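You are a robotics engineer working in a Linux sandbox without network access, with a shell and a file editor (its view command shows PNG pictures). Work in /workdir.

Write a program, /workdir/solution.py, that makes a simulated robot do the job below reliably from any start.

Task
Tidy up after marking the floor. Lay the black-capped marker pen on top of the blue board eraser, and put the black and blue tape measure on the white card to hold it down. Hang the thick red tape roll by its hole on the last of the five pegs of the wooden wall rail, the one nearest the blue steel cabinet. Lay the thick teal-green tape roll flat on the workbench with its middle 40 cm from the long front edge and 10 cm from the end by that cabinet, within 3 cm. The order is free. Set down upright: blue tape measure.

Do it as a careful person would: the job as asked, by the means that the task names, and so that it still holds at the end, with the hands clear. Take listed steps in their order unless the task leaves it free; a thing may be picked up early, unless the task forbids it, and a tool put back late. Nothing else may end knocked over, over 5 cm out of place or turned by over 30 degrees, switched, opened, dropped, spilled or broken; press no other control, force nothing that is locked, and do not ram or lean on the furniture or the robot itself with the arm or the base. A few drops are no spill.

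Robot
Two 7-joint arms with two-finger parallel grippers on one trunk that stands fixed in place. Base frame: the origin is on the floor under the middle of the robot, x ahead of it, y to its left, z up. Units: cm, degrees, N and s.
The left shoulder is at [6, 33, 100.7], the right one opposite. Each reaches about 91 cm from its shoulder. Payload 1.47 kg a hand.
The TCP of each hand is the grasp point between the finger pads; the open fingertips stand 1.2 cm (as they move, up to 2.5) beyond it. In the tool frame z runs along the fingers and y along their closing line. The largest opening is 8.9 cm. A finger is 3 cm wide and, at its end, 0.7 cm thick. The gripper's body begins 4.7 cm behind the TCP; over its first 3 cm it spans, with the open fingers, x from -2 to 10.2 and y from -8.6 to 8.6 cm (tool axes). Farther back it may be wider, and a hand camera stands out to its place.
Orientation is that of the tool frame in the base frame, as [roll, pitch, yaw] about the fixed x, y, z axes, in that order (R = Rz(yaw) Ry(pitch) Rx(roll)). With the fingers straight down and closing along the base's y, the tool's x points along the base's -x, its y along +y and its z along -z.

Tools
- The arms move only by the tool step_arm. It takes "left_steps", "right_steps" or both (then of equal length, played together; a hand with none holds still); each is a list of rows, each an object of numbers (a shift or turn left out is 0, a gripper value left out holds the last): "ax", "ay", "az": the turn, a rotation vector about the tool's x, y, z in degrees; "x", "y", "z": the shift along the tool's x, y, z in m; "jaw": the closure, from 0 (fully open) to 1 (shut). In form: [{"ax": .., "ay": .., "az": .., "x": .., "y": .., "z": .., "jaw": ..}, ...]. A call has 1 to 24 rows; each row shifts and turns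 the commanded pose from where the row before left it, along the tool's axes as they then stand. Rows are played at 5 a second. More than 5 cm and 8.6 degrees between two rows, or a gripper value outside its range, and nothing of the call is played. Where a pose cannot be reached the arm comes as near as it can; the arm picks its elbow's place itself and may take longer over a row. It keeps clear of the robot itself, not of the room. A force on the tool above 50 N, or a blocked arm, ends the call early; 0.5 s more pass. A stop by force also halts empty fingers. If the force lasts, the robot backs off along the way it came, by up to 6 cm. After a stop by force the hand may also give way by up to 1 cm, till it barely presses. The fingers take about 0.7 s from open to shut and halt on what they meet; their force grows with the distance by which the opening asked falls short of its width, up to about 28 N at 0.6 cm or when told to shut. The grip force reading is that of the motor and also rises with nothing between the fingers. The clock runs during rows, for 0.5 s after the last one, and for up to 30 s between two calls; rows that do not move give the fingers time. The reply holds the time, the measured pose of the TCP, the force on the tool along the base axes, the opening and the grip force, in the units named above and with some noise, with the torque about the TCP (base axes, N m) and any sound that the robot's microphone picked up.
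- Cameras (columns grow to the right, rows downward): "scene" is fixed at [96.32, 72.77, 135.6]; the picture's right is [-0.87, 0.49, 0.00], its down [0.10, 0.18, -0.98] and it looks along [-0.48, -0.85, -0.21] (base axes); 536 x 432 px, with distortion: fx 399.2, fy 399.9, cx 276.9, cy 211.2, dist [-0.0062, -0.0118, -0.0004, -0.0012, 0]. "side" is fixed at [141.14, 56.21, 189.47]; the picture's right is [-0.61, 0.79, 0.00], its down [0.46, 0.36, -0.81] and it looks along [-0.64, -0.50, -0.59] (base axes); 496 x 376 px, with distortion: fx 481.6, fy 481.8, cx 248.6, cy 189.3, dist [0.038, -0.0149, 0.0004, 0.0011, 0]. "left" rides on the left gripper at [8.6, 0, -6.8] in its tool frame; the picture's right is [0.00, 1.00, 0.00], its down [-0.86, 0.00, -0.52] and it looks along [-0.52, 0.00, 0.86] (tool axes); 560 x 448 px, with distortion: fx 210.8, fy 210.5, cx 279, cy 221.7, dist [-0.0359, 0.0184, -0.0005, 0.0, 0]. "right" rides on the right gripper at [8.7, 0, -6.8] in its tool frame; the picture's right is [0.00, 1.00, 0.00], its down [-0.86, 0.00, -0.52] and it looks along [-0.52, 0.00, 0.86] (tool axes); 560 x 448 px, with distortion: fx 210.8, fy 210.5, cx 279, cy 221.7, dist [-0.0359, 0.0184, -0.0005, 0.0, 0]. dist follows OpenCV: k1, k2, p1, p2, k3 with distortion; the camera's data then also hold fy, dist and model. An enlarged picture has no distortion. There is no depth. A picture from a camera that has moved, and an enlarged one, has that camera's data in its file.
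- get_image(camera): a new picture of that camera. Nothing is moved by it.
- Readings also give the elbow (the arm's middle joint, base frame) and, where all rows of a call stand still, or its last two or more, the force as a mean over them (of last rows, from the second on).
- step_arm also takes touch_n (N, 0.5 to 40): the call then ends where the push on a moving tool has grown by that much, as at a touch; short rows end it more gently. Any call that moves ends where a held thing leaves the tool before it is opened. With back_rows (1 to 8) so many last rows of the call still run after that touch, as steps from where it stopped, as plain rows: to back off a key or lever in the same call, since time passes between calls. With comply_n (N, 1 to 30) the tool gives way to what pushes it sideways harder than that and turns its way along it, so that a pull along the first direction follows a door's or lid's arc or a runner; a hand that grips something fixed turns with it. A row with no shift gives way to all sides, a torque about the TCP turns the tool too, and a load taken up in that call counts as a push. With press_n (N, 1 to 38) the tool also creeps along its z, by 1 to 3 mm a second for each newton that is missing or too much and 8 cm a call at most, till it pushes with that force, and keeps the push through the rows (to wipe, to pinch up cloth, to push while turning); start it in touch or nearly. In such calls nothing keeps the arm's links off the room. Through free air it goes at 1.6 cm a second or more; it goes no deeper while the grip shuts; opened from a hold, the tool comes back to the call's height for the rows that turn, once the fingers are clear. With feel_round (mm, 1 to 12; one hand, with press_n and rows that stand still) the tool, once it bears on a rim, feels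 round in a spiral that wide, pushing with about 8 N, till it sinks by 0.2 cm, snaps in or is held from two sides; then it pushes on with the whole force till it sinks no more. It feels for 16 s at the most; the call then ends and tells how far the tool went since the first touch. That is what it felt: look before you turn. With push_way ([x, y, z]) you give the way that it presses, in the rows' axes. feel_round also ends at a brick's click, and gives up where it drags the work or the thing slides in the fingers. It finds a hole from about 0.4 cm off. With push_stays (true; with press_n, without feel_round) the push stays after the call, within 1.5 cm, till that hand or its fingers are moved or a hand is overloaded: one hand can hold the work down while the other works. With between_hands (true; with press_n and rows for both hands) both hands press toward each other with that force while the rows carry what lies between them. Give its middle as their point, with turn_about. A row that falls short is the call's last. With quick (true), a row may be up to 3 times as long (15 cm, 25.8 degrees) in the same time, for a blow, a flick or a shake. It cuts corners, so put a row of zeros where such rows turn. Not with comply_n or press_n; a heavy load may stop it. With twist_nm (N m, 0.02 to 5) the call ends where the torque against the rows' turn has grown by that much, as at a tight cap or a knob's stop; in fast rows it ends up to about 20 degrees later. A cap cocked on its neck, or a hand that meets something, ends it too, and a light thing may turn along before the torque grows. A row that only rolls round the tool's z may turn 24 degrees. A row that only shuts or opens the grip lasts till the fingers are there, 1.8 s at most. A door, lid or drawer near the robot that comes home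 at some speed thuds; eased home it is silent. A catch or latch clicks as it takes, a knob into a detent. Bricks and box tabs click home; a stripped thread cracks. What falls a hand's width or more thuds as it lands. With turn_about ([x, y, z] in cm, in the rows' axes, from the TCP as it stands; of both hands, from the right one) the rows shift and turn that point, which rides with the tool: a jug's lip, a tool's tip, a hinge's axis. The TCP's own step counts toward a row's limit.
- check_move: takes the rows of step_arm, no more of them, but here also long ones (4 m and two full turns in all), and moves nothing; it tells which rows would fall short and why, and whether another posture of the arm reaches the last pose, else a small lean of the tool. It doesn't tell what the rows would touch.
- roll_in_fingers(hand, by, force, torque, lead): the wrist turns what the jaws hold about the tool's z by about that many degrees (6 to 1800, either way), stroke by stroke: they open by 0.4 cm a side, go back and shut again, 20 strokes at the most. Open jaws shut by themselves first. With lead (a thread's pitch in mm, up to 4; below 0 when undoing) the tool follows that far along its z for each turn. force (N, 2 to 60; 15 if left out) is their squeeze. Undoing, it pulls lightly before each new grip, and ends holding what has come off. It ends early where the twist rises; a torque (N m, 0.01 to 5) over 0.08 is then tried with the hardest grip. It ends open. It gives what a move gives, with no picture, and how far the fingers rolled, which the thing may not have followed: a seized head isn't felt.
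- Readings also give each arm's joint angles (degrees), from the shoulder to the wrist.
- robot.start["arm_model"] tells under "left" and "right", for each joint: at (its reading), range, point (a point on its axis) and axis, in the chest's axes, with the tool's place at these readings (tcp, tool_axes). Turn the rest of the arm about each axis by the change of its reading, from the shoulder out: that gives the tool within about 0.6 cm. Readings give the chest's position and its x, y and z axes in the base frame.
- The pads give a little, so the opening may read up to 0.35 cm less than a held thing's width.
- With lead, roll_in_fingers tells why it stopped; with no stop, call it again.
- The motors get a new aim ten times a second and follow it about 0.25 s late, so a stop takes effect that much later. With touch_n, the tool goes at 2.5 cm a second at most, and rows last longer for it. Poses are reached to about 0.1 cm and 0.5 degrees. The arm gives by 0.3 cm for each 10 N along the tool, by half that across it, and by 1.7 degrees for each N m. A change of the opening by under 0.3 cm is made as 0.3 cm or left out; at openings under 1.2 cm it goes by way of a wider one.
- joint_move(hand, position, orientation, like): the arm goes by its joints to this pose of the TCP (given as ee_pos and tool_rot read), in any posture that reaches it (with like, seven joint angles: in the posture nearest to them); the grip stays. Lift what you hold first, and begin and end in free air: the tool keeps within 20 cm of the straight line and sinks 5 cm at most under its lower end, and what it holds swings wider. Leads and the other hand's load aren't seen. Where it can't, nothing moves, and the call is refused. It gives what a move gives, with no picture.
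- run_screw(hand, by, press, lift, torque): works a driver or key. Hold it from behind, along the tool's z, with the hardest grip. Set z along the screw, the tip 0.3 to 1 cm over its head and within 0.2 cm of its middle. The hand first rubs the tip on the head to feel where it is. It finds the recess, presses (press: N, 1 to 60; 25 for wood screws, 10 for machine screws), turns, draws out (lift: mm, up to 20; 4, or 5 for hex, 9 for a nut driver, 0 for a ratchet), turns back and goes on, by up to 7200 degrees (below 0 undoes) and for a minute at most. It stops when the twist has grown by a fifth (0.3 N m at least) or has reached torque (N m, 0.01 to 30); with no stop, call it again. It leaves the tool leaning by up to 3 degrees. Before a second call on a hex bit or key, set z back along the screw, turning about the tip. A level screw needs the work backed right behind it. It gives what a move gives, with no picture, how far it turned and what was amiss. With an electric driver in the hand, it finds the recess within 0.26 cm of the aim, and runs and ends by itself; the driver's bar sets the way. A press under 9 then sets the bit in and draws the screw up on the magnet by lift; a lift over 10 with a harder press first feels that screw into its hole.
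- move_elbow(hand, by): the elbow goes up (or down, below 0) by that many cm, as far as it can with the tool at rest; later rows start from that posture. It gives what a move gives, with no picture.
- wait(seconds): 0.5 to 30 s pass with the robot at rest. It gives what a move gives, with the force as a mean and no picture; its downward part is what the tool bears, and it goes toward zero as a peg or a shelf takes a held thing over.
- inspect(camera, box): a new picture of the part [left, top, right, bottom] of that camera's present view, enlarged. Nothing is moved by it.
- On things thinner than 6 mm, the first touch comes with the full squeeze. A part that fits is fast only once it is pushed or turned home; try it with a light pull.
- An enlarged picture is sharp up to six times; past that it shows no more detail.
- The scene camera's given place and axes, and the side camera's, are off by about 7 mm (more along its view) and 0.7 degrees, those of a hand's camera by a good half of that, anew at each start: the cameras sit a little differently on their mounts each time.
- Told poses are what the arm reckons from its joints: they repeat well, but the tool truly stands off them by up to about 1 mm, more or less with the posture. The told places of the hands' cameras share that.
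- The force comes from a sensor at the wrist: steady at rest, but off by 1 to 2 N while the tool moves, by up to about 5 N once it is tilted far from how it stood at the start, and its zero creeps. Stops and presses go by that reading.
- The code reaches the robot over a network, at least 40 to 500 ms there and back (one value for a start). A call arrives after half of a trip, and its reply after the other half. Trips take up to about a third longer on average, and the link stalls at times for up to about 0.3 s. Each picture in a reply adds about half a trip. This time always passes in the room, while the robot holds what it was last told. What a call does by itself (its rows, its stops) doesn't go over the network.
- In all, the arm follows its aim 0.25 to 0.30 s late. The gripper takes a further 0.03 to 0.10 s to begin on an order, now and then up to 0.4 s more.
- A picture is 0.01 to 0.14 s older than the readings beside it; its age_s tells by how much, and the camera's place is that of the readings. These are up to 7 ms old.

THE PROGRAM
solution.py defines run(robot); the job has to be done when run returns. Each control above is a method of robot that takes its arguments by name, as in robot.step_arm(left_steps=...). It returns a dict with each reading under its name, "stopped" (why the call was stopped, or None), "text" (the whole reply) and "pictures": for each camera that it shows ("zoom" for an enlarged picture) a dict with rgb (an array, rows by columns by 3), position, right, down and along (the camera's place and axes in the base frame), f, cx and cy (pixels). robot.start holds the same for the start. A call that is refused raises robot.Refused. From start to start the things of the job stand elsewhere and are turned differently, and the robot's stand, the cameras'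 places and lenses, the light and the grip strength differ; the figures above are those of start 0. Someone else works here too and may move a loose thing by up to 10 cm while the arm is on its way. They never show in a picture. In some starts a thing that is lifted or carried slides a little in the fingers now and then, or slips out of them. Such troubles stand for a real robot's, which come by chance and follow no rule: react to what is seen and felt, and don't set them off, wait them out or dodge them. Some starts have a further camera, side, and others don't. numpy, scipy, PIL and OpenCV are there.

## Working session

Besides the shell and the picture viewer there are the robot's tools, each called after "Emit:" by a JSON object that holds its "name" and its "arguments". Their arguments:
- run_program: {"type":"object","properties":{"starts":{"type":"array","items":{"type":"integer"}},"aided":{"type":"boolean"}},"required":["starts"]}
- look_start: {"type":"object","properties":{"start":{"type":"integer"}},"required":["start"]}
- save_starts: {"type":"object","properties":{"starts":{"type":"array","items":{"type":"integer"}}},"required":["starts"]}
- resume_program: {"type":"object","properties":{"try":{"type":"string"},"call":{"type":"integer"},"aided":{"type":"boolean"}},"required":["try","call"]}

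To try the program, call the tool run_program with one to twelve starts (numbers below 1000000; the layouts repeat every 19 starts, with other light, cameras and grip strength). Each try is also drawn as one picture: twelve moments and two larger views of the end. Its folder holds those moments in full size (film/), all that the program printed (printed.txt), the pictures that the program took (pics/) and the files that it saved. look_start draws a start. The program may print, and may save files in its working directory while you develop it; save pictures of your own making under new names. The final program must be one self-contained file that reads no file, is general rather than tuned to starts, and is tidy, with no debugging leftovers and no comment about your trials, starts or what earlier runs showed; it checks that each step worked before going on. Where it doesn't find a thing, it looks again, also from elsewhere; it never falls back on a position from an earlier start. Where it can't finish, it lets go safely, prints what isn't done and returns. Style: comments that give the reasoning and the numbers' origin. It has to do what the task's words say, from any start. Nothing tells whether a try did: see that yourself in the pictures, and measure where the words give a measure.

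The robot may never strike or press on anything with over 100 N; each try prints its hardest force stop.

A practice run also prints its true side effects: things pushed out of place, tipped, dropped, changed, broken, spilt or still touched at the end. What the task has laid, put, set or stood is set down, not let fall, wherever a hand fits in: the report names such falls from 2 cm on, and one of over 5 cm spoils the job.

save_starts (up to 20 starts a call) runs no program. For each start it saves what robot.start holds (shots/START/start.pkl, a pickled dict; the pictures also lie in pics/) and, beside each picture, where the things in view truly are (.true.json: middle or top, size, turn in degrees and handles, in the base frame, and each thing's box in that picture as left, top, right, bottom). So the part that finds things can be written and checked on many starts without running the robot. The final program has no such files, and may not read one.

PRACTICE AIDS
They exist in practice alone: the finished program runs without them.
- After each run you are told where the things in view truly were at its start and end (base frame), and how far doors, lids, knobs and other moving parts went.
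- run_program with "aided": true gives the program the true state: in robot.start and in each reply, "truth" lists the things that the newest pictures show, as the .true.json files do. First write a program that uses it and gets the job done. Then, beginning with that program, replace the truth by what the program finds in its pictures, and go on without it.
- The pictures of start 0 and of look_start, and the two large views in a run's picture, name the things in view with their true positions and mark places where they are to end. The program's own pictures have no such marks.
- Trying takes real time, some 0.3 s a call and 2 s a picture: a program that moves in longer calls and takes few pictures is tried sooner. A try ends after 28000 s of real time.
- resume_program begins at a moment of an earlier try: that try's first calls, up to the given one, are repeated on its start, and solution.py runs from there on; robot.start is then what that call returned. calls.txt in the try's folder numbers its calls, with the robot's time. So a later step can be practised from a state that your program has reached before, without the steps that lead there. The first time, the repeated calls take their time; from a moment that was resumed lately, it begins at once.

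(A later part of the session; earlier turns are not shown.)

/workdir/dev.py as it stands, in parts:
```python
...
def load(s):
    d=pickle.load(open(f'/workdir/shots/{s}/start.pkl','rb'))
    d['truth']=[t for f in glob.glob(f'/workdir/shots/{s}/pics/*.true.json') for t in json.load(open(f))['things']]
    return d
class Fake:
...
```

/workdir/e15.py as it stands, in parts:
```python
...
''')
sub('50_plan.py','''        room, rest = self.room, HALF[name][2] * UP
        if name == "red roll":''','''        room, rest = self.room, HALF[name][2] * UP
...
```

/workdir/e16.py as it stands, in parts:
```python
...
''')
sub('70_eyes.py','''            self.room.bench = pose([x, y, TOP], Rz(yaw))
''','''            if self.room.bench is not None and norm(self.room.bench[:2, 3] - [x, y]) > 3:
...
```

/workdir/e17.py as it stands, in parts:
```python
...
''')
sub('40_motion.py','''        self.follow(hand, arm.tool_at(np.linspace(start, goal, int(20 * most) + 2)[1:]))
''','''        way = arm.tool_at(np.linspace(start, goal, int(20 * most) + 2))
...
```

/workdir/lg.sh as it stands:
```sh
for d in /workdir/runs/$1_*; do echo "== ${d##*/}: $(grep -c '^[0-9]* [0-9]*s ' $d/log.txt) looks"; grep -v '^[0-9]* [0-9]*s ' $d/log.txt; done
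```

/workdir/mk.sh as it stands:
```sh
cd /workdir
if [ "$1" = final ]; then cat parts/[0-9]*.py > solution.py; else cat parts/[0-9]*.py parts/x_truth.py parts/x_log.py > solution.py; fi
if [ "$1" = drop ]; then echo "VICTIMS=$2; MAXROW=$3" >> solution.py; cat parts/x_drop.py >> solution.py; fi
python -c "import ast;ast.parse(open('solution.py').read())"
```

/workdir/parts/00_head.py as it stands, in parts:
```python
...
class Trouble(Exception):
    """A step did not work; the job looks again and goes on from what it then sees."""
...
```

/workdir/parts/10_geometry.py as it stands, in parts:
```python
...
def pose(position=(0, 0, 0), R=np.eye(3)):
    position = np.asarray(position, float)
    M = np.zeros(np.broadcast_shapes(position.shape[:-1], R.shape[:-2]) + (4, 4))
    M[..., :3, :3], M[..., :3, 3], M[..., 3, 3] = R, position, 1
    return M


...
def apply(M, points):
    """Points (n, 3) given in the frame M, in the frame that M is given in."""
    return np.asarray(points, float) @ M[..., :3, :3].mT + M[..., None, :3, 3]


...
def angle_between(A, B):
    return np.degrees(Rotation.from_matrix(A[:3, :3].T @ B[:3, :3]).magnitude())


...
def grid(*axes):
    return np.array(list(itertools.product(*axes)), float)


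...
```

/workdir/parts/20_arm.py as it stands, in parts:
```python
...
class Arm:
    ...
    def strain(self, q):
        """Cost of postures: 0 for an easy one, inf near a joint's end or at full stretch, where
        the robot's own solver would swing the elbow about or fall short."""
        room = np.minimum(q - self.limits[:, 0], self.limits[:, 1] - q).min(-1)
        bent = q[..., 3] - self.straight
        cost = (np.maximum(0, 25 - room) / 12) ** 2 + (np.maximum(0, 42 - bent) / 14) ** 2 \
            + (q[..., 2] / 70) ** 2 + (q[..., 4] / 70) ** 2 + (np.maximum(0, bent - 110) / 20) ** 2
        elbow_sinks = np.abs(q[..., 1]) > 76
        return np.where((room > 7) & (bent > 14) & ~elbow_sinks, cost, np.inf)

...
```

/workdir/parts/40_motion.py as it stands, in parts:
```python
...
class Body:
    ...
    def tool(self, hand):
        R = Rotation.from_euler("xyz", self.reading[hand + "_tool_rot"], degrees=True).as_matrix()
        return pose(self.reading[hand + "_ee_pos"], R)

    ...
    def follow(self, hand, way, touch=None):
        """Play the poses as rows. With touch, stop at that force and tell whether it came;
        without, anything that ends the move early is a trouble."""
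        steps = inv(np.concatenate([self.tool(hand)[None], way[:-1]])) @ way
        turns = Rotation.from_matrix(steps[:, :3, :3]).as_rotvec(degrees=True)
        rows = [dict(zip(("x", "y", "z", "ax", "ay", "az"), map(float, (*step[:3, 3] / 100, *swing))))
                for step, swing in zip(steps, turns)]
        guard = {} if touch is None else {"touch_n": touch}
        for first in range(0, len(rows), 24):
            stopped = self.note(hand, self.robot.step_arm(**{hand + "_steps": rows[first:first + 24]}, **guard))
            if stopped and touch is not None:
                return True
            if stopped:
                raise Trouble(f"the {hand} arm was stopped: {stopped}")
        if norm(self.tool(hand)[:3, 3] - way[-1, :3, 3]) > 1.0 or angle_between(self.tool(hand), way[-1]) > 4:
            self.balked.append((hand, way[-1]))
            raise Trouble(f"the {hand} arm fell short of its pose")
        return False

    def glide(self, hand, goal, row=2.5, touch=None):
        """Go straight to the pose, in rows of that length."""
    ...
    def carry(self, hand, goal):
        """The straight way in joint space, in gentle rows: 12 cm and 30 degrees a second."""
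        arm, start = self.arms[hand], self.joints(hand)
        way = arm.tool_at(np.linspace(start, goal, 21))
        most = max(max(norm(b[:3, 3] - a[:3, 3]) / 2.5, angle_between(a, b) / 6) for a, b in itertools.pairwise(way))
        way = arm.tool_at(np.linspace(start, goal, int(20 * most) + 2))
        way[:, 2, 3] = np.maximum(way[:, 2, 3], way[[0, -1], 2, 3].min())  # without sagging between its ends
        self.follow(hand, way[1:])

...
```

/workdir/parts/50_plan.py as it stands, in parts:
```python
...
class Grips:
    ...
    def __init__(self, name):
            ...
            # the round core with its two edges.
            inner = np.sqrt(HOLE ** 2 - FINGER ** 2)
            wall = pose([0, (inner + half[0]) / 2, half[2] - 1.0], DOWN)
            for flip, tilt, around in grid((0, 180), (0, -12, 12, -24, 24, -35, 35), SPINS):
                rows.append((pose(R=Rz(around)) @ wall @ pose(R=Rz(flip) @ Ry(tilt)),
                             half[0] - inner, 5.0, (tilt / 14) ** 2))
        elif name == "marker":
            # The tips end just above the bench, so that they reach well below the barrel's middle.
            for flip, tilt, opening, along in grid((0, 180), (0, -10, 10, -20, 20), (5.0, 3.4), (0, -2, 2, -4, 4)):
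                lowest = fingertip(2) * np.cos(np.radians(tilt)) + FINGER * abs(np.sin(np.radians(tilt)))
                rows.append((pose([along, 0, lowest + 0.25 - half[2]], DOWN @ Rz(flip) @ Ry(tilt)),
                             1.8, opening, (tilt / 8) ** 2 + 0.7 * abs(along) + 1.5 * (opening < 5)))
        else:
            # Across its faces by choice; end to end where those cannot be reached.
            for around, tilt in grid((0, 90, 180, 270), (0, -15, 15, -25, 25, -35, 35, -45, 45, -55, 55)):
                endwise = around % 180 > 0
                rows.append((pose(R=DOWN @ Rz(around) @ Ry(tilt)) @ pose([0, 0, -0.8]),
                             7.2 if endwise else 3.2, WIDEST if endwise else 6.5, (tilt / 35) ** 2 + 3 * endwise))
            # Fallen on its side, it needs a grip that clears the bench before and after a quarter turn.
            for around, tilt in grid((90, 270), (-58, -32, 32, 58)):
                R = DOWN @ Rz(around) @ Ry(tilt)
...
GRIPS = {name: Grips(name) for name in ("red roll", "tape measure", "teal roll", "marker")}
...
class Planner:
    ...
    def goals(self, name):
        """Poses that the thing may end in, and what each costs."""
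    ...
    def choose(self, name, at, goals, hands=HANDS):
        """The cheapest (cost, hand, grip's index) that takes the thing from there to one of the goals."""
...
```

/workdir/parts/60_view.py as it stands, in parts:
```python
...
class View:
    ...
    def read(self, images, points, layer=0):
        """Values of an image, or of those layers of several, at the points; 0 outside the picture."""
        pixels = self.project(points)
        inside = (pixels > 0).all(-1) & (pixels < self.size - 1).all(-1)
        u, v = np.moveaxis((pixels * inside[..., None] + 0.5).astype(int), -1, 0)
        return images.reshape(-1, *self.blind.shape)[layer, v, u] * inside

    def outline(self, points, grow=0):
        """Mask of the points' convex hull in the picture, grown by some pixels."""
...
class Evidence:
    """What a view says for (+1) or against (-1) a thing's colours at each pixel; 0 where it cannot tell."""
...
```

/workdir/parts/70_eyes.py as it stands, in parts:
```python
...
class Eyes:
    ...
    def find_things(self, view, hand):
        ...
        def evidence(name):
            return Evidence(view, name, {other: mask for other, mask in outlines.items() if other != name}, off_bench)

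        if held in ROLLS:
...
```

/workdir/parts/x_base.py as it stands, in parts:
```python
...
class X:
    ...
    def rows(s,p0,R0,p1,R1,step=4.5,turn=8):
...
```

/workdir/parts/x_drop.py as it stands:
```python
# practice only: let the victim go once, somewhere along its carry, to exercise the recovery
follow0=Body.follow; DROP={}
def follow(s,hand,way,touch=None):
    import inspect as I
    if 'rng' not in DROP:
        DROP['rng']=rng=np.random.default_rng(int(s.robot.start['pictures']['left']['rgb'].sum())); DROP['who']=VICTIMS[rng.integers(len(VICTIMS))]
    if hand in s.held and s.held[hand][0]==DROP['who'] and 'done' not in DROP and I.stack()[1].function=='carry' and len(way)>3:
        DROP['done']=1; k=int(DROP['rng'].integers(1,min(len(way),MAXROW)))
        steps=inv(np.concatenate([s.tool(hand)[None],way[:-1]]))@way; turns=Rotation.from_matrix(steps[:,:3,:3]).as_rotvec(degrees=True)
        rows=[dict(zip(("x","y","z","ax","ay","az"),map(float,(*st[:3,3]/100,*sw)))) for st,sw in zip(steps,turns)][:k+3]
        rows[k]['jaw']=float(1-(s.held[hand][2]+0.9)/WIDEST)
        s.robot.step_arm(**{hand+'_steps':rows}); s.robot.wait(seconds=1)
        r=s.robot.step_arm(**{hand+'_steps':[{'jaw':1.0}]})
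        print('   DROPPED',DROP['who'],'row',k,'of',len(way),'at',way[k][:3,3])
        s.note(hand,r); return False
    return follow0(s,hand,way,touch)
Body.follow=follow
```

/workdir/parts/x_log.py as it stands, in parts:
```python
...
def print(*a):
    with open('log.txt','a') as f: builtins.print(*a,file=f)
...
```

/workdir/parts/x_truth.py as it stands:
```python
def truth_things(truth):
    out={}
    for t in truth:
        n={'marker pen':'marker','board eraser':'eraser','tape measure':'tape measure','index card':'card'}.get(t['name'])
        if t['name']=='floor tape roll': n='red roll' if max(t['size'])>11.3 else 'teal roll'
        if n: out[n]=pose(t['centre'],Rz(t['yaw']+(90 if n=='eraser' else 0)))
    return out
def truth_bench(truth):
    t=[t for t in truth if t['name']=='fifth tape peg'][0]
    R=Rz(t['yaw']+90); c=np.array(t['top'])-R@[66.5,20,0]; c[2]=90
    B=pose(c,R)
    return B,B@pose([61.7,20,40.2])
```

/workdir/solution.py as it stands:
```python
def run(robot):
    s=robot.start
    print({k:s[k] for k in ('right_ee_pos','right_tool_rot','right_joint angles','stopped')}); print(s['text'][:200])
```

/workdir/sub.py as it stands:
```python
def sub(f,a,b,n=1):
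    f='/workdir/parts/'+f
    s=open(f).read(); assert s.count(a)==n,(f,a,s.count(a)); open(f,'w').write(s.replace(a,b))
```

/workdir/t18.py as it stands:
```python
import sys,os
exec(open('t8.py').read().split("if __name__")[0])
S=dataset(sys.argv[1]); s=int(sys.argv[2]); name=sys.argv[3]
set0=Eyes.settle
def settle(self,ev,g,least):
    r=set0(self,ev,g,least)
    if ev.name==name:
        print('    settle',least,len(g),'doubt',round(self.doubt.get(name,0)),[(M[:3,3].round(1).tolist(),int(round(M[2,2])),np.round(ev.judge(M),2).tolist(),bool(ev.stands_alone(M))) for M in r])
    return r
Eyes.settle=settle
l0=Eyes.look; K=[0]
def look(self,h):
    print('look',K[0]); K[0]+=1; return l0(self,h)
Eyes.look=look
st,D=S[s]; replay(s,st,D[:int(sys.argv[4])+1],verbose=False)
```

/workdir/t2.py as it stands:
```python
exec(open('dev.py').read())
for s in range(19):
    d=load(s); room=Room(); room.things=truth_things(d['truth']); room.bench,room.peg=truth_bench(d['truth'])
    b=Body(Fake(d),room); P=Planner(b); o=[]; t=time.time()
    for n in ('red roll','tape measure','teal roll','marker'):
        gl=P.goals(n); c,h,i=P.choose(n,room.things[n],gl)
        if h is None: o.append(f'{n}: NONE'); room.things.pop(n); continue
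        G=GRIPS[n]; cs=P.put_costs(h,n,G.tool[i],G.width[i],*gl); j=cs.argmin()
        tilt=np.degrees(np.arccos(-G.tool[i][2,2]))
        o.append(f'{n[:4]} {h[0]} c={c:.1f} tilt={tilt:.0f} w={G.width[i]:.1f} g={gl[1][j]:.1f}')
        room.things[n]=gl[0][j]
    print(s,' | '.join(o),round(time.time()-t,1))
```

```bash
cd /workdir && cat > e18.py <<'EOF'
from sub import sub
sub('40_motion.py','''        way[:, 2, 3] = np.maximum(way[:, 2, 3], way[[0, -1], 2, 3].min())  # without sagging between its ends
''','''        # Close over the bench it must not sag, or a thing that slips would be dragged along by its top.
        way[:, 2, 3] = np.maximum(way[:, 2, 3], min(way[0, 2, 3], way[-1, 2, 3], TOP + 10))
''')
sub('40_motion.py','''                raise Trouble(f"the {hand} arm was stopped: {stopped}")
        if norm(self.tool(hand)[:3, 3] - way[-1, :3, 3]) > 1.0 or angle_between(self.tool(hand), way[-1]) > 4:
            self.balked.append((hand, way[-1]))
            raise Trouble(f"the {hand} arm fell short of its pose")
        return False
''','''                raise Trouble(f"the {hand} arm was stopped: {stopped}")
            reached, aim = self.tool(hand), way[:first + 24][-1]
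            if norm(reached[:3, 3] - aim[:3, 3]) > 1.0 or angle_between(reached, aim) > 4:
                self.balked.append((hand, way[-1]))
                raise Trouble(f"the {hand} arm fell short of its pose")
        return False
''')
sub('20_arm.py','''(q[..., 2] / 70) ** 2''','''(q[..., 2] / 55) ** 2''')
sub('50_plan.py','''            for flip, tilt, opening, along in grid((0, 180), (0, -10, 10, -20, 20), (5.0, 3.4), (0, -2, 2, -4, 4)):
''','''            # Where it lies tight beside something, an end that sticks out will do.
            alongs = (0, -2, 2, -4, 4, -5.5, 5.5, -6.5, 6.5, -7.2, 7.2)
            for flip, tilt, opening, along in grid((0, 180), (0, -10, 10, -20, 20), (5.0, 3.4), alongs):
''')
EOF
python e18.py; sh mk.sh; python t2.py | cut -c1-190
cat > t22.py <<'EOF'
exec(open('dev.py').read())
for r in ('020_start74','020_start78'):
    st,D=pickle.load(open(f'runs/{r}/data.pkl','rb')); d=D[-2]
    job=Job(Fake(st)); room,body=job.room,job.body; room.bench,room.peg,room.things=d['bench'],d['peg'],dict(d['after'])
    print(r,(inv(room.things['eraser'])@room.things['marker'])[:3,3]); t=time.time()
    c,h,i=job.plan.choose('marker',room.things['marker'],job.plan.goals('marker')); print(c,h,i is not None and GRIPS['marker'].tool[i][:3,3],time.time()-t)
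# how much of the eraser's side is a trap
st,D=pickle.load(open(f'runs/020_start78/data.pkl','rb')); E=room.things['eraser']
for y in (3.6,4.2,4.8,5.4,6.0,6.6):
  for a in (0,10):
    o=[]
    for x in (0,0.5,1,1.5,2,3,4):
        M=E@pose([x,y+(a>0)*1.0,-0.6],Rz(a)); M2=E@pose([x,-y-(a>0)*1.0,-0.6],Rz(a)); M=min((M,M2),key=lambda m:m[0,3]); room.things['marker']=M
        o.append(round(job.plan.choose('marker',M,job.plan.goals('marker'))[0],1))
    print(y,a,np.array(o))
EOF
python t22.py
```

```text
0 red  r c=2.3 tilt=0 w=2.3 g=0.0 | tape r c=0.6 tilt=25 w=3.2 g=0.0 | teal r c=0.0 tilt=0 w=2.0 g=0.0 | mark l c=0.0 tilt=0 w=1.8 g=0.0 1.2
1 red  r c=2.1 tilt=0 w=2.3 g=0.0 | tape l c=0.3 tilt=15 w=3.2 g=0.0 | teal r c=0.1 tilt=0 w=2.0 g=0.0 | mark r c=0.0 tilt=0 w=1.8 g=0.0 1.2
2 red  l c=0.0 tilt=0 w=2.3 g=0.0 | tape l c=0.0 tilt=0 w=3.2 g=0.0 | teal l c=0.9 tilt=0 w=2.0 g=0.0 | mark r c=3.5 tilt=10 w=1.8 g=0.0 0.5
3 red  r c=2.2 tilt=0 w=2.3 g=0.0 | tape l c=0.3 tilt=15 w=3.2 g=0.0 | teal r c=0.8 tilt=12 w=2.0 g=0.0 | mark l c=0.0 tilt=0 w=1.8 g=0.0 1.3
4 red  r c=2.2 tilt=0 w=2.3 g=0.0 | tape r c=0.3 tilt=15 w=3.2 g=0.0 | teal r c=0.0 tilt=0 w=2.0 g=0.0 | mark r c=0.1 tilt=0 w=1.8 g=0.0 1.3
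5 red  r c=2.2 tilt=0 w=2.3 g=0.0 | tape r c=0.9 tilt=25 w=3.2 g=0.2 | teal r c=0.0 tilt=0 w=2.0 g=0.0 | mark r c=0.0 tilt=0 w=1.8 g=0.0 1.1
6 red  r c=2.1 tilt=0 w=2.3 g=0.0 | tape r c=1.8 tilt=35 w=3.2 g=0.3 | teal r c=0.0 tilt=0 w=2.0 g=0.0 | mark l c=0.0 tilt=0 w=1.8 g=0.0 1.2
7 red  r c=2.2 tilt=0 w=2.3 g=0.0 | tape r c=0.3 tilt=15 w=3.2 g=0.0 | teal r c=0.0 tilt=0 w=2.0 g=0.0 | mark r c=3.8 tilt=0 w=1.8 g=0.0 1.2
8 red  r c=3.3 tilt=0 w=2.3 g=0.4 | tape l c=4.1 tilt=35 w=3.2 g=0.4 | teal r c=0.0 tilt=0 w=2.0 g=0.0 | mark r c=0.0 tilt=0 w=1.8 g=0.0 1.4
9 red  l c=0.0 tilt=0 w=2.3 g=0.0 | tape l c=2.8 tilt=0 w=3.2 g=0.0 | teal l c=0.0 tilt=0 w=2.0 g=0.0 | mark r c=0.6 tilt=0 w=1.8 g=0.0 0.5
10 red  r c=3.3 tilt=0 w=2.3 g=0.4 | tape l c=0.5 tilt=25 w=3.2 g=0.0 | teal r c=0.3 tilt=0 w=2.0 g=0.0 | mark r c=1.4 tilt=0 w=1.8 g=0.0 1.2
11 red  r c=2.4 tilt=12 w=2.3 g=0.0 | tape l c=0.9 tilt=25 w=3.2 g=0.4 | teal r c=0.0 tilt=0 w=2.0 g=0.0 | mark r c=0.0 tilt=0 w=1.8 g=0.0 1.1
12 red  l c=0.0 tilt=0 w=2.3 g=0.0 | tape l c=0.0 tilt=0 w=3.2 g=0.0 | teal l c=0.5 tilt=0 w=2.0 g=0.0 | mark l c=3.9 tilt=0 w=1.8 g=0.0 0.5
13 red  l c=0.0 tilt=0 w=2.3 g=0.0 | tape l c=0.0 tilt=0 w=3.2 g=0.0 | teal l c=0.0 tilt=0 w=2.0 g=0.0 | mark r c=2.2 tilt=10 w=1.8 g=0.0 0.5
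14 red  r c=3.3 tilt=0 w=2.3 g=0.4 | tape r c=0.6 tilt=25 w=3.2 g=0.0 | teal r c=0.0 tilt=0 w=2.0 g=0.0 | mark l c=1.8 tilt=0 w=1.8 g=0.0 1.3
15 red  r c=3.2 tilt=0 w=2.3 g=0.4 | tape r c=3.5 tilt=25 w=7.2 g=0.0 | teal r c=0.0 tilt=0 w=2.0 g=0.0 | mark r c=0.0 tilt=0 w=1.8 g=0.0 1.3
16 red  l c=0.0 tilt=0 w=2.3 g=0.0 | tape l c=0.0 tilt=0 w=3.2 g=0.0 | teal l c=0.0 tilt=0 w=2.0 g=0.0 | mark l c=4.8 tilt=0 w=1.8 g=0.0 0.5
17 red  l c=0.3 tilt=0 w=2.3 g=0.0 | tape l c=0.8 tilt=0 w=3.2 g=0.0 | teal l c=0.7 tilt=0 w=2.0 g=0.0 | mark r c=4.8 tilt=10 w=1.8 g=0.0 0.5
18 red  r c=3.3 tilt=12 w=2.3 g=0.4 | tape l c=2.6 tilt=35 w=3.2 g=0.0 | teal r c=0.7 tilt=12 w=2.0 g=0.0 | mark r c=0.0 tilt=0 w=1.8 g=0.0 1.1
020_start74 [ 1.9  3.9 -0.6]
7.42760831062162 left [7.2 0.  1.9] 0.048726558685302734
020_start78 [-3.2  3.8 -0.6]
4.759310069158433 right [6.5 0.  1.9] 0.05730319023132324
3.6 0 [inf inf 9.8 8.5 7.6 6.8 6.1]
3.6 10 [ inf 10.7  9.4  8.3  7.8  7.2  6.5]
4.2 0 [ inf  inf 10.   8.6  7.7  6.9  6.3]
4.2 10 [12.7 10.7  9.3  8.5  7.9  7.3  6.6]
4.8 0 [ inf  inf 10.1  8.7  7.8  7.1  6.4]
4.8 10 [10.7 10.5  9.4  8.5  8.1  7.5  6.8]
5.4 0 [ inf  inf 10.3  8.9  8.   7.2  6.5]
5.4 10 [6.4 6.4 6.4 6.4 6.4 6.5 6.9]
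6.0 0 [ inf  inf 10.4  9.   8.1  7.3  6.7]
6.0 10 [4.6 4.6 4.6 4.6 4.6 4.7 5. ]
6.6 0 [5.1 5.1 5.1 5.1 5.1 5.2 5.5]
6.6 10 [3.6 3.6 3.6 3.6 3.6 3.6 4. ]
```

```bash
cd /workdir && cat > e19.py <<'EOF'
from sub import sub
sub('50_plan.py','''                rows.append((pose([along, 0, lowest + 0.25 - half[2]], DOWN @ Rz(flip) @ Ry(tilt)),
                             1.8, opening, (tilt / 8) ** 2 + 0.7 * abs(along) + 1.5 * (opening < 5)))
''','''                cost = (tilt / 8) ** 2 + np.interp(abs(along), (0, 4, 7.2), (0, 2.8, 12)) + 1.5 * (opening < 5)
                rows.append((pose([along, 0, lowest + 0.25 - half[2]], DOWN @ Rz(flip) @ Ry(tilt)), 1.8, opening, cost))
''')
EOF
python e19.py; sh mk.sh drop "['teal roll','marker','red roll']" 12
```

```text
(no output)
```

Emit:
{"name": "run_program", "arguments": {"starts": [72,74,78,82,83,84], "aided": true}}

```text
start 72: the program ran to its end; ended at 204 s after 114 calls; force stops 0; side effects: none; picture: runs/023_start72/film.png
truly, at the start (base frame, cm): marker pen middle [39.5, -1.7, 90.9], turned -160.0 degrees; board eraser middle [47.2, -13.3, 91.5], turned 49.0 degrees; tape measure middle [80.6, -22.5, 93.3], turned -99.0 degrees; index card middle [70.7, -6.8, 90.1], turned 109.0 degrees; floor tape roll middle [67.2, -24.7, 92.5], turned -45.0 degrees; fifth tape peg top [93.0, -36.4, 130.6], turned -135.0 degrees; floor tape roll middle [55.2, 9.2, 92.5], turned -89.0 degrees
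truly, at the end (base frame, cm): marker pen middle [47.3, -13.1, 93.8], turned 139.0 degrees; board eraser middle [47.2, -13.4, 91.5], turned 49.0 degrees; tape measure middle [71.0, -6.7, 93.6], turned -70.0 degrees; index card middle [70.7, -6.8, 90.1], turned 109.0 degrees; floor tape roll middle [92.0, -35.5, 127.0], turned 54.0 degrees; fifth tape peg top [93.0, -36.4, 130.6], turned -135.0 degrees; floor tape roll middle [67.4, -24.5, 92.5], turned -120.0 degrees; rubber stamp middle [48.1, -41.0, 93.8], turned -135.0 degrees; lid middle [55.2, -73.5, 108.3], turned 135.0 degrees; first aid cabinet door middle [43.6, -77.6, 148.0], turned to 0.0 degrees (shut 0.0, open 105.0)
truly, parts that move: top drawer slides from 0 (shut) to 455 (open) mm: 0 at the start, 0 to 0 on the way, 0 at the end; equipment cleaner bottle trigger turns from 0 (shut) to 20 (open) degrees: -0 at the start, -0 to -0 on the way, -0 at the end; second drawer slides from 0 (shut) to 455 (open) mm: 0 at the start, 0 to 0 on the way, 0 at the end; first aid cabinet door turns from 0 (shut) to 105 (open) degrees: 0 at the start, 0 to 0 on the way, 0 at the end

start 74: the program ran to its end; ended at 251 s after 110 calls; force stops 0; side effects: none; picture: runs/023_start74/film.png
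truly, at the start (base frame, cm): marker pen middle [22.8, 30.6, 90.9], turned 111.0 degrees; board eraser middle [36.5, 34.1, 91.5], turned -180.0 degrees; tape measure middle [45.4, 29.7, 93.3], turned -111.0 degrees; index card middle [44.3, 51.9, 90.1], turned 174.0 degrees; floor tape roll middle [61.6, 33.0, 92.5], turned -151.0 degrees; fifth tape peg top [86.5, 45.0, 130.6], turned -90.0 degrees; floor tape roll middle [27.9, 47.3, 92.5], turned -3.0 degrees
truly, at the end (base frame, cm): marker pen middle [36.5, 34.2, 93.9], turned 95.0 degrees; board eraser middle [36.5, 34.1, 91.5], turned 180.0 degrees; tape measure middle [44.3, 52.0, 93.6], turned -34.0 degrees; index card middle [44.3, 51.9, 90.1], turned 174.0 degrees; floor tape roll middle [85.1, 45.1, 127.0], turned 161.0 degrees; fifth tape peg top [86.5, 45.0, 130.6], turned -90.0 degrees; floor tape roll middle [60.4, 35.5, 92.5], turned -4.0 degrees
truly, parts that move: equipment cleaner bottle trigger turns from 0 (shut) to 20 (open) degrees: -0 at the start, -0 to -0 on the way, -0 at the end; first aid cabinet door turns from 0 (shut) to 105 (open) degrees: 0 at the start, 0 to 0 on the way, 0 at the end

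start 78: the program ran to its end; ended at 207 s after 108 calls; force stops 0; side effects: none; picture: runs/023_start78/film.png
truly, at the start (base frame, cm): marker pen middle [26.4, 25.0, 90.9], turned -101.0 degrees; board eraser middle [34.5, 30.2, 91.5], turned -6.0 degrees; tape measure middle [46.7, 34.0, 93.3], turned 117.0 degrees; index card middle [45.7, 53.6, 90.1], turned 128.0 degrees; floor tape roll middle [63.3, 32.6, 92.5], turned 61.0 degrees; fifth tape peg top [86.5, 40.0, 130.6], turned -90.0 degrees; floor tape roll middle [27.8, 45.1, 92.5], turned 13.0 degrees
truly, at the end (base frame, cm): marker pen middle [34.4, 30.7, 93.9], turned -95.0 degrees; board eraser middle [34.5, 30.2, 91.5], turned -6.0 degrees; tape measure middle [45.7, 53.6, 93.6], turned 128.0 degrees; index card middle [45.7, 53.6, 90.1], turned 128.0 degrees; floor tape roll middle [85.2, 40.0, 127.0], turned 89.0 degrees; fifth tape peg top [86.5, 40.0, 130.6], turned -90.0 degrees; floor tape roll middle [60.1, 30.2, 92.5], turned -60.0 degrees
truly, parts that move: first aid cabinet door turns from 0 (shut) to 105 (open) degrees: 0 at the start, 0 to 0 on the way, 0 at the end

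start 82: the program ran to its end; ended at 282 s after 165 calls; force stops 0; side effects: none; picture: runs/023_start82/film.png
truly, at the start (base frame, cm): marker pen middle [35.7, 0.6, 90.9], turned 80.0 degrees; board eraser middle [46.4, -5.2, 91.5], turned 135.0 degrees; tape measure middle [73.1, -9.7, 93.3], turned -89.0 degrees; index card middle [73.8, 9.1, 90.1], turned 109.0 degrees; floor tape roll middle [60.0, -23.5, 92.5], turned -5.0 degrees; fifth tape peg top [89.4, -32.9, 130.6], turned -135.0 degrees; floor tape roll middle [52.3, 8.3, 92.5], turned 133.0 degrees
truly, at the end (base frame, cm): marker pen middle [46.5, -5.2, 93.9], turned 47.0 degrees; board eraser middle [46.5, -5.2, 91.5], turned 136.0 degrees; tape measure middle [73.7, 9.2, 93.6], turned -130.0 degrees; index card middle [73.8, 9.1, 90.1], turned 109.0 degrees; floor tape roll middle [88.6, -32.1, 127.0], turned -133.0 degrees; fifth tape peg top [89.4, -32.9, 130.6], turned -135.0 degrees; floor tape roll middle [63.9, -20.6, 92.5], turned 90.0 degrees; lid middle [51.6, -70.0, 108.3], turned 135.0 degrees; first aid cabinet door middle [40.0, -74.1, 148.0], turned to 0.0 degrees (shut 0.0, open 105.0); rubber stamp middle [44.5, -37.5, 93.8], turned -135.0 degrees; drink bottle middle [51.6, -70.0, 99.4], turned 135.0 degrees
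truly, parts that move: first aid cabinet door turns from 0 (shut) to 105 (open) degrees: 0 at the start, 0 to 0 on the way, 0 at the end; equipment cleaner bottle trigger turns from 0 (shut) to 20 (open) degrees: -0 at the start, -0 to -0 on the way, -0 at the end

start 83: the program ran to its end; ended at 177 s after 97 calls; force stops 0; side effects: none; picture: runs/023_start83/film.png
truly, at the start (base frame, cm): marker pen middle [35.4, -0.1, 90.9], turned 132.0 degrees; board eraser middle [43.1, 1.5, 91.5], turned -122.0 degrees; tape measure middle [52.8, -27.3, 93.3], turned -137.0 degrees; index card middle [63.6, 0.8, 90.1], turned 81.0 degrees; floor tape roll middle [65.8, -21.4, 92.5], turned -67.0 degrees; fifth tape peg top [85.9, -36.4, 130.6], turned -135.0 degrees; floor tape roll middle [53.0, 11.7, 92.5], turned 60.0 degrees; workbench top top [139.7, 40.7, 90.0], turned 135.0 degrees
truly, at the end (base frame, cm): marker pen middle [43.0, 1.4, 93.9], turned 149.0 degrees; board eraser middle [43.1, 1.5, 91.5], turned -122.0 degrees; tape measure middle [63.5, 0.9, 93.6], turned -39.0 degrees; index card middle [63.6, 0.8, 90.1], turned 81.0 degrees; floor tape roll middle [85.1, -35.6, 126.9], turned -130.0 degrees; fifth tape peg top [85.9, -36.4, 130.6], turned -135.0 degrees; floor tape roll middle [60.1, -24.6, 92.5], turned 13.0 degrees; lid middle [48.1, -73.5, 108.3], turned 135.0 degrees; rubber stamp middle [41.0, -41.0, 93.8], turned -135.0 degrees; first aid cabinet door middle [36.5, -77.6, 148.0], turned to 0.0 degrees (shut 0.0, open 105.0); drink bottle middle [48.1, -73.5, 99.4], turned 135.0 degrees
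truly, parts that move: top drawer slides from 0 (shut) to 455 (open) mm: 0 at the start, 0 to 0 on the way, 0 at the end; second drawer slides from 0 (shut) to 455 (open) mm: 0 at the start, 0 to 0 on the way, 0 at the end; first aid cabinet door turns from 0 (shut) to 105 (open) degrees: 0 at the start, 0 to 0 on the way, 0 at the end; kitchen scale tare button slides from 0 (shut) to 2 (open) mm: -0 at the start, -0 to -0 on the way, -0 at the end

start 84: the program ran to its end; ended at 217 s after 119 calls; force stops 0; side effects: none; picture: runs/023_start84/film.png
truly, at the start (base frame, cm): marker pen middle [44.8, 5.4, 90.9], turned -134.0 degrees; board eraser middle [51.0, -19.4, 91.5], turned 47.0 degrees; tape measure middle [57.1, -14.3, 93.3], turned 127.0 degrees; index card middle [80.0, 2.8, 90.1], turned -114.0 degrees; floor tape roll middle [67.5, -23.4, 92.5], turned -124.0 degrees; fifth tape peg top [93.0, -36.4, 130.6], turned -135.0 degrees; floor tape roll middle [60.5, 3.1, 92.5], turned 97.0 degrees
truly, at the end (base frame, cm): marker pen middle [51.1, -19.2, 93.9], turned 135.0 degrees; board eraser middle [51.0, -19.5, 91.5], turned 47.0 degrees; tape measure middle [80.0, 3.0, 93.6], turned 156.0 degrees; index card middle [80.0, 2.8, 90.1], turned -114.0 degrees; floor tape roll middle [92.0, -35.4, 127.0], turned 38.0 degrees; fifth tape peg top [93.0, -36.4, 130.6], turned -135.0 degrees; floor tape roll middle [67.3, -25.0, 92.5], turned 51.0 degrees; rubber stamp middle [48.1, -41.0, 93.8], turned -135.0 degrees; lid middle [55.2, -73.5, 108.3], turned 135.0 degrees; first aid cabinet door middle [43.6, -77.6, 148.0], turned to 0.0 degrees (shut 0.0, open 105.0)
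truly, parts that move: top drawer slides from 0 (shut) to 455 (open) mm: 0 at the start, 0 to 0 on the way, 0 at the end; second drawer slides from 0 (shut) to 455 (open) mm: 0 at the start, 0 to 0 on the way, 0 at the end; equipment cleaner bottle trigger turns from 0 (shut) to 20 (open) degrees: -0 at the start, -0 to -0 on the way, -0 at the end; first aid cabinet door turns from 0 (shut) to 105 (open) degrees: 0 at the start, 0 to 0 on the way, 0 at the end
```

```bash
cd /workdir && sh lg.sh 023 | cut -c1-150 | grep -v "All four"; grep -n "move/take\|move/put" runs/023_start78/log.txt | tail -5; sed -n '/DROPPED/,$p' runs/023_start82/log.txt | cut -c1-130 | head -40
```

```text
== 023_start72: 27 looks
   ! card ERR [0.3 0.9 0. ] 1 
   ! tape measure ERR [0.1 0.7 0. ] -10
   DROPPED marker row 8 of 11 at [ 46.1 -10.9 101.2]
At 153 s: the marker slipped out of the fingers.
   ! marker now at [47.4  8.9 90.9] up 1
== 023_start74: 26 looks
   DROPPED marker row 3 of 6 at [ 32.   28.2 101.1]
At 188 s: the marker slipped out of the fingers.
   ! marker now at [30.6 31.6 90.9] up 1
== 023_start78: 26 looks
   DROPPED marker row 2 of 5 at [ 30.8  24.4 100.9]
At 160 s: the marker slipped out of the fingers.
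   ! marker now at [30.  27.1 90.9] up 1
== 023_start82: 36 looks
   DROPPED marker row 2 of 6 at [ 41.1  -2.5 100.8]
At 174 s: the marker slipped out of the fingers.
   ! marker now at [41.8 -2.9 90.9] up 1
   ! marker now at [43.5 -8.1 93.9] up 1 
   ! marker ERR [-2.9 -2.9  0. ] 1
   ! marker ERR [-2.8 -3.   0. ] 0
   ! marker ERR [-2.8 -3.   0. ] -1
   ! marker now at [49.5 -2.2 93.9] up 1
== 023_start83: 23 looks
   DROPPED red roll row 6 of 23 at [ 67.3 -22.5  99.9]
== 023_start84: 26 looks
   DROPPED marker row 3 of 15 at [47.9 -1.2 99.8]
At 168 s: the marker slipped out of the fingers.
   ! marker now at [47.1  1.1 90.9] up 1
19:18 151s move/take right [25.8 21.1 92.8]
24:20 165s move/take right [ 29.2  21.6 100.8]
25:21 172s move/take right [29.6 23.1 92.7]
26:22 177s move/put right [ 33.6  25.4 101.7]
27:23 190s move/put right [ 33.5  25.1 103.8]
   DROPPED marker row 2 of 6 at [ 41.1  -2.5 100.8]
At 174 s: the marker slipped out of the fingers.
19 176s attempt/recover left [ 44.6  -4.3 101.6] 
   ! marker now at [41.8 -2.9 90.9] up 1
20 178s move/take left [ 44.5   2.  100.7]
21 185s move/take left [44.5  2.  92.8]
22 189s move/put left [ 50.4  -1.2 101.8]
23 200s move/put left [ 50.4  -1.2 103.8]
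24 202s check/look_down left [ 44.5   3.5 130.2] 
   ! marker now at [43.5 -8.1 93.9] up 1 
   ! marker ERR [-2.9 -2.9  0. ] 1
25 208s check/look_at_rail left [ 69.5  -9.7 134.2]
26 211s move/take left [ 43.4  -8.1 103.7] 
   ! marker ERR [-2.8 -3.   0. ] 0
27 217s move/take left [43.6 -8.1 95.7] 
   ! marker ERR [-2.8 -3.   0. ] -1
28 222s move/put left [ 46.5  -5.2 101.7]
29 233s move/put left [ 46.6  -5.2 103.7] 
   ! marker now at [49.5 -2.2 93.9] up 1
30 238s move/take left [ 49.5  -2.2 103.8]
31 244s move/take left [49.7 -2.2 95.7]
32 249s move/put left [ 46.9  -5.  101.8]
33 260s move/put left [ 46.8  -5.1 103.8]
34 266s check/look_down right [ 39.8 -21.9 123. ]
35 273s check/look_at_rail right [ 74.  -16.3 123.6]
All four things are in place.
```

```bash
cd /workdir && python t18.py 'runs/023_start82/data.pkl' 82 'marker' 27 | sed -n '/^look 23/,$p' | cut -c1-400; DS='runs/023_start82/data.pkl' python v2.py marker 82/23 82/24 82/26 82/27
```

```text
look 23
    settle 0.35 1 doubt 0 [([46.6, -5.1, 93.9], 1, [0.38, 0.64], True)]
look 24
    settle 0.35 1 doubt 58 [([46.4, -5.0, 93.9], 1, [0.7, 0.54], True)]
    settle 0.5 4 doubt 58 [([43.5, -8.1, 93.9], 1, [0.68, 0.62], True), ([46.5, -5.0, 93.9], 1, [0.71, 0.54], True)]
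82 | 24 | look_down | marker e=[-2.9 -2.9  0. ] a=1 up=1 seen
look 25
    settle 0.5 0 doubt 70 []
look 26
    settle 0.35 1 doubt 70 [([43.6, -8.2, 93.9], 1, [0.78, 0.48], True)]
    settle 0.5 1 doubt 70 [([43.6, -8.2, 93.9], 1, [0.78, 0.48], True)]
82 | 26 | move/take | marker e=[-2.8 -3.   0. ] a=0 up=1 seen
look 27
    settle 0.35 1 doubt 24 [([43.6, -8.2, 93.9], 1, [0.62, 0.72], True)]
82 | 27 | move/take | marker e=[-2.8 -3.   0. ] a=-1 up=1 seen
```

View /workdir/v/a.png

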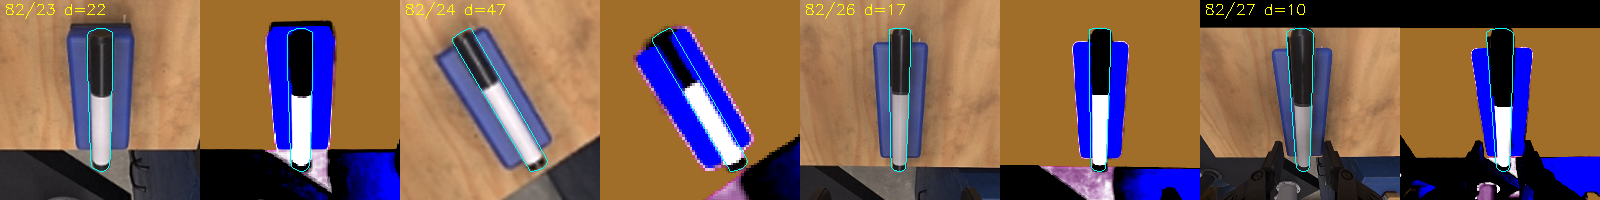

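```bash
cd /workdir && cat > e20.py <<'EOF'
from sub import sub
sub('70_eyes.py','''            return Evidence(view, name, {other: mask for other, mask in outlines.items() if other != name}, off_bench)
''','''            others = {other: mask for other, mask in outlines.items() if other != name}
            if name == "marker" and "eraser" in others:  # its felt could pass for the cap, its plain top not
                top = grid((-1, 1), (-1, 1), (1,)) * (HALF["eraser"] - [0.4, 0.4, 0])
                others["eraser"] = others["eraser"] & ~view.outline(apply(room.things["eraser"], top))
            return Evidence(view, name, others, off_bench)
''')
EOF
python e20.py; python t18.py 'runs/023_start82/data.pkl' 82 'marker' 27 | sed -n '/^look 23/,$p' | cut -c1-300; (DS='runs/018_start*/data.pkl' timeout 560 python t8.py | cut -c1-170 | grep -v clutter)
```

```text
look 23
    settle 0.35 1 doubt 0 [([46.6, -5.1, 93.9], 1, [0.79, 0.82], True)]
look 24
    settle 0.35 1 doubt 28 [([46.4, -5.0, 93.9], 1, [0.9, 0.62], True)]
look 25
look 26
    settle 0.35 1 doubt 28 [([46.6, -5.2, 93.9], 1, [0.9, 0.83], True)]
look 27
    settle 0.35 1 doubt 19 [([46.6, -5.1, 93.9], 1, [0.86, 0.76], True)]
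50 | 0 | look_down | tape measure e=[ 0.4 -0.6  0. ] a=13 up=1 seen
50 1 bench ([0.46, -0.3], -0.09) found 6 2.5s
50 peg [-0.19, 0.02, -0.15]
50 | 21 | look_down | card e=[-0.8 -0.3  0. ] a=-1 up=1 seen
51 1 bench ([0.0, -0.34], -0.09) found 6 2.6s
51 peg [0.31, 0.01, -0.15]
52 1 bench ([-0.03, 0.34], -0.3) found 6 2.2s
52 peg [0.12, 0.03, -0.15]
52 | 21 | move/take | marker MISSING
53 1 bench ([-0.24, 0.16], 0.07) found 6 1.8s
53 peg [0.12, 0.02, -0.07]
54 1 bench ([0.23, 0.13], 0.04) found 6 2.4s
54 peg [-0.14, -0.07, -0.15]
55 1 bench ([5.87, -8.03], 8.5) found 3 2.2s
55 | 1 | look_down | teal roll MISSING | tape measure MISSING | marker MISSING
55 peg [-0.16, -0.07, -0.1]
56 1 bench ([0.16, 0.18], -0.19) found 6 2.0s
56 | 2 | look_down | tape measure e=[ 0.2 -0.2  0. ] a=9 up=1 seen
56 peg [0.23, 0.05, 0.02]
57 1 bench ([0.23, 0.03], 0.26) found 6 2.0s
57 peg [-0.08, -0.02, -0.15]
58 1 bench ([-0.33, 0.24], -0.17) found 6 1.8s
58 peg [-0.03, 0.06, -0.11]
59 1 bench ([0.13, 0.25], -0.05) found 6 2.3s
59 peg [-0.02, -0.04, -0.15]
60 | 0 | look_down | card e=[-0.9 -0.1  0. ] a=-0 up=1 seen | eraser e=[-0.8  0.2  0. ] a=-1 up=1 seen | tape measure e=[-0.9  0.1  0. ] a=-5 up=1 seen
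60 1 bench ([0.1, -0.26], -0.49) found 6 2.0s
60 peg [0.21, -0.08, -0.15]
60 | 12 | move/put | tape measure e=[ 0.2 -0.1  0.9] a=0 up=1 seen
60 | 24 | look_down | tape measure e=[-1.1 -0.7  0.9] a=3 up=1 seen
61 1 bench ([-0.38, -0.46], 0.32) found 6 1.8s
61 peg [0.37, -0.01, -0.15]
61 | 18 | move/take | marker MISSING
red roll 81 [[0.2, 0.52, 0.7], [0.0, 0.0, 0.0]]
teal roll 97 [[0.17, 0.4, 0.66], [0.0, 0.0, 0.0]]
card 105 [[0.16, 0.51, 0.89], [0.4, 0.8, 1.2]]
eraser 119 [[0.2, 0.45, 0.87], [0.8, 1.6, 2.2]]
tape measure 107 [[0.2, 0.51, 1.55], [1.0, 4.88, 13.0]]
marker 100 [[0.19, 0.45, 0.67], [0.4, 2.2, 3.6]]
```

```bash
cd /workdir && sh mk.sh final && cp solution.py before_tidy.py && cp -r parts parts_before && awk 'length>120{c++} END{print c" lines over 120"}' solution.py && python - <<'EOF'
import pickle,json,glob
d=pickle.load(open('shots/0/start.pkl','rb'))
print(list(d['arm_model'].keys())); m=d['arm_model']['right']; print({k:v for k,v in m.items()})
seen={}
for f in glob.glob('shots/[0-9]/pics/*.true.json'):
    for t in json.load(open(f))['things']:
        seen.setdefault(t['name'],(t.get('size'),t.get('centre') or t.get('top')))
for k,v in seen.items(): print(k,v)
EOF
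python -m pyflakes solution.py 2>&1 | head
```

```text
15 lines over 120
['left', 'right']
{'at': [41.24, -0.44, -3.95, 36.48, -0.14, 143.91, -142.82], 'range': [[-175.0, 175.0], [-116.0, 118.0], [-175.0, 175.0], [-3.0, 181.0], [-175.0, 175.0], [-95.0, 178.0], [-175.0, 175.0]], 'point': [[6.0, -33.0, 0.0], [6.0, -33.0, 0.0], [5.83, -33.15, 29.3], [10.01, -29.97, 29.34], [21.06, -21.57, 61.6], [21.06, -21.57, 61.6], [27.13, -16.98, 51.9]], 'axis': [[0.0, 0.0, 1.0], [-0.6592, 0.752, 0.0], [-0.0058, -0.0051, 1.0], [-0.6058, 0.7956, 0.0005], [0.4683, 0.356, 0.8087], [-0.6042, 0.7968, -0.0009], [0.0013, -0.0002, -1.0]], 'slides': [False, False, False, False, False, False, False], 'tcp': [27.15, -16.99, 36.92], 'tool_axes': [[-1.0, 0.0002, -0.0013], [0.0002, 1.0, -0.0002], [0.0013, -0.0002, -1.0]]}
marker pen ([13.5, 2.0, 1.8], [36.5, 2.4, 90.9])
board eraser ([5.2, 12.2, 3.0], [52.0, 1.2, 91.5])
tape measure ([7.2, 3.2, 6.7], [50.4, -14.2, 93.3])
index card ([12.7, 7.6, 0.2], [69.6, 5.8, 90.1])
floor tape roll ([11.6, 11.6, 5.0], [70.1, -14.7, 92.5])
fifth tape peg ([0.8, 11.0], [89.4, -32.9, 130.6])
workbench top ([49.4, 221.0], [143.2, 44.2, 90.0])
rubber stamp ([6.2, 3.2, 7.7], [44.5, -37.5, 93.8])
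lid ([6.0, 6.0, 1.6], [51.6, -70.0, 108.3])
python3.13: No module named pyflakes
```

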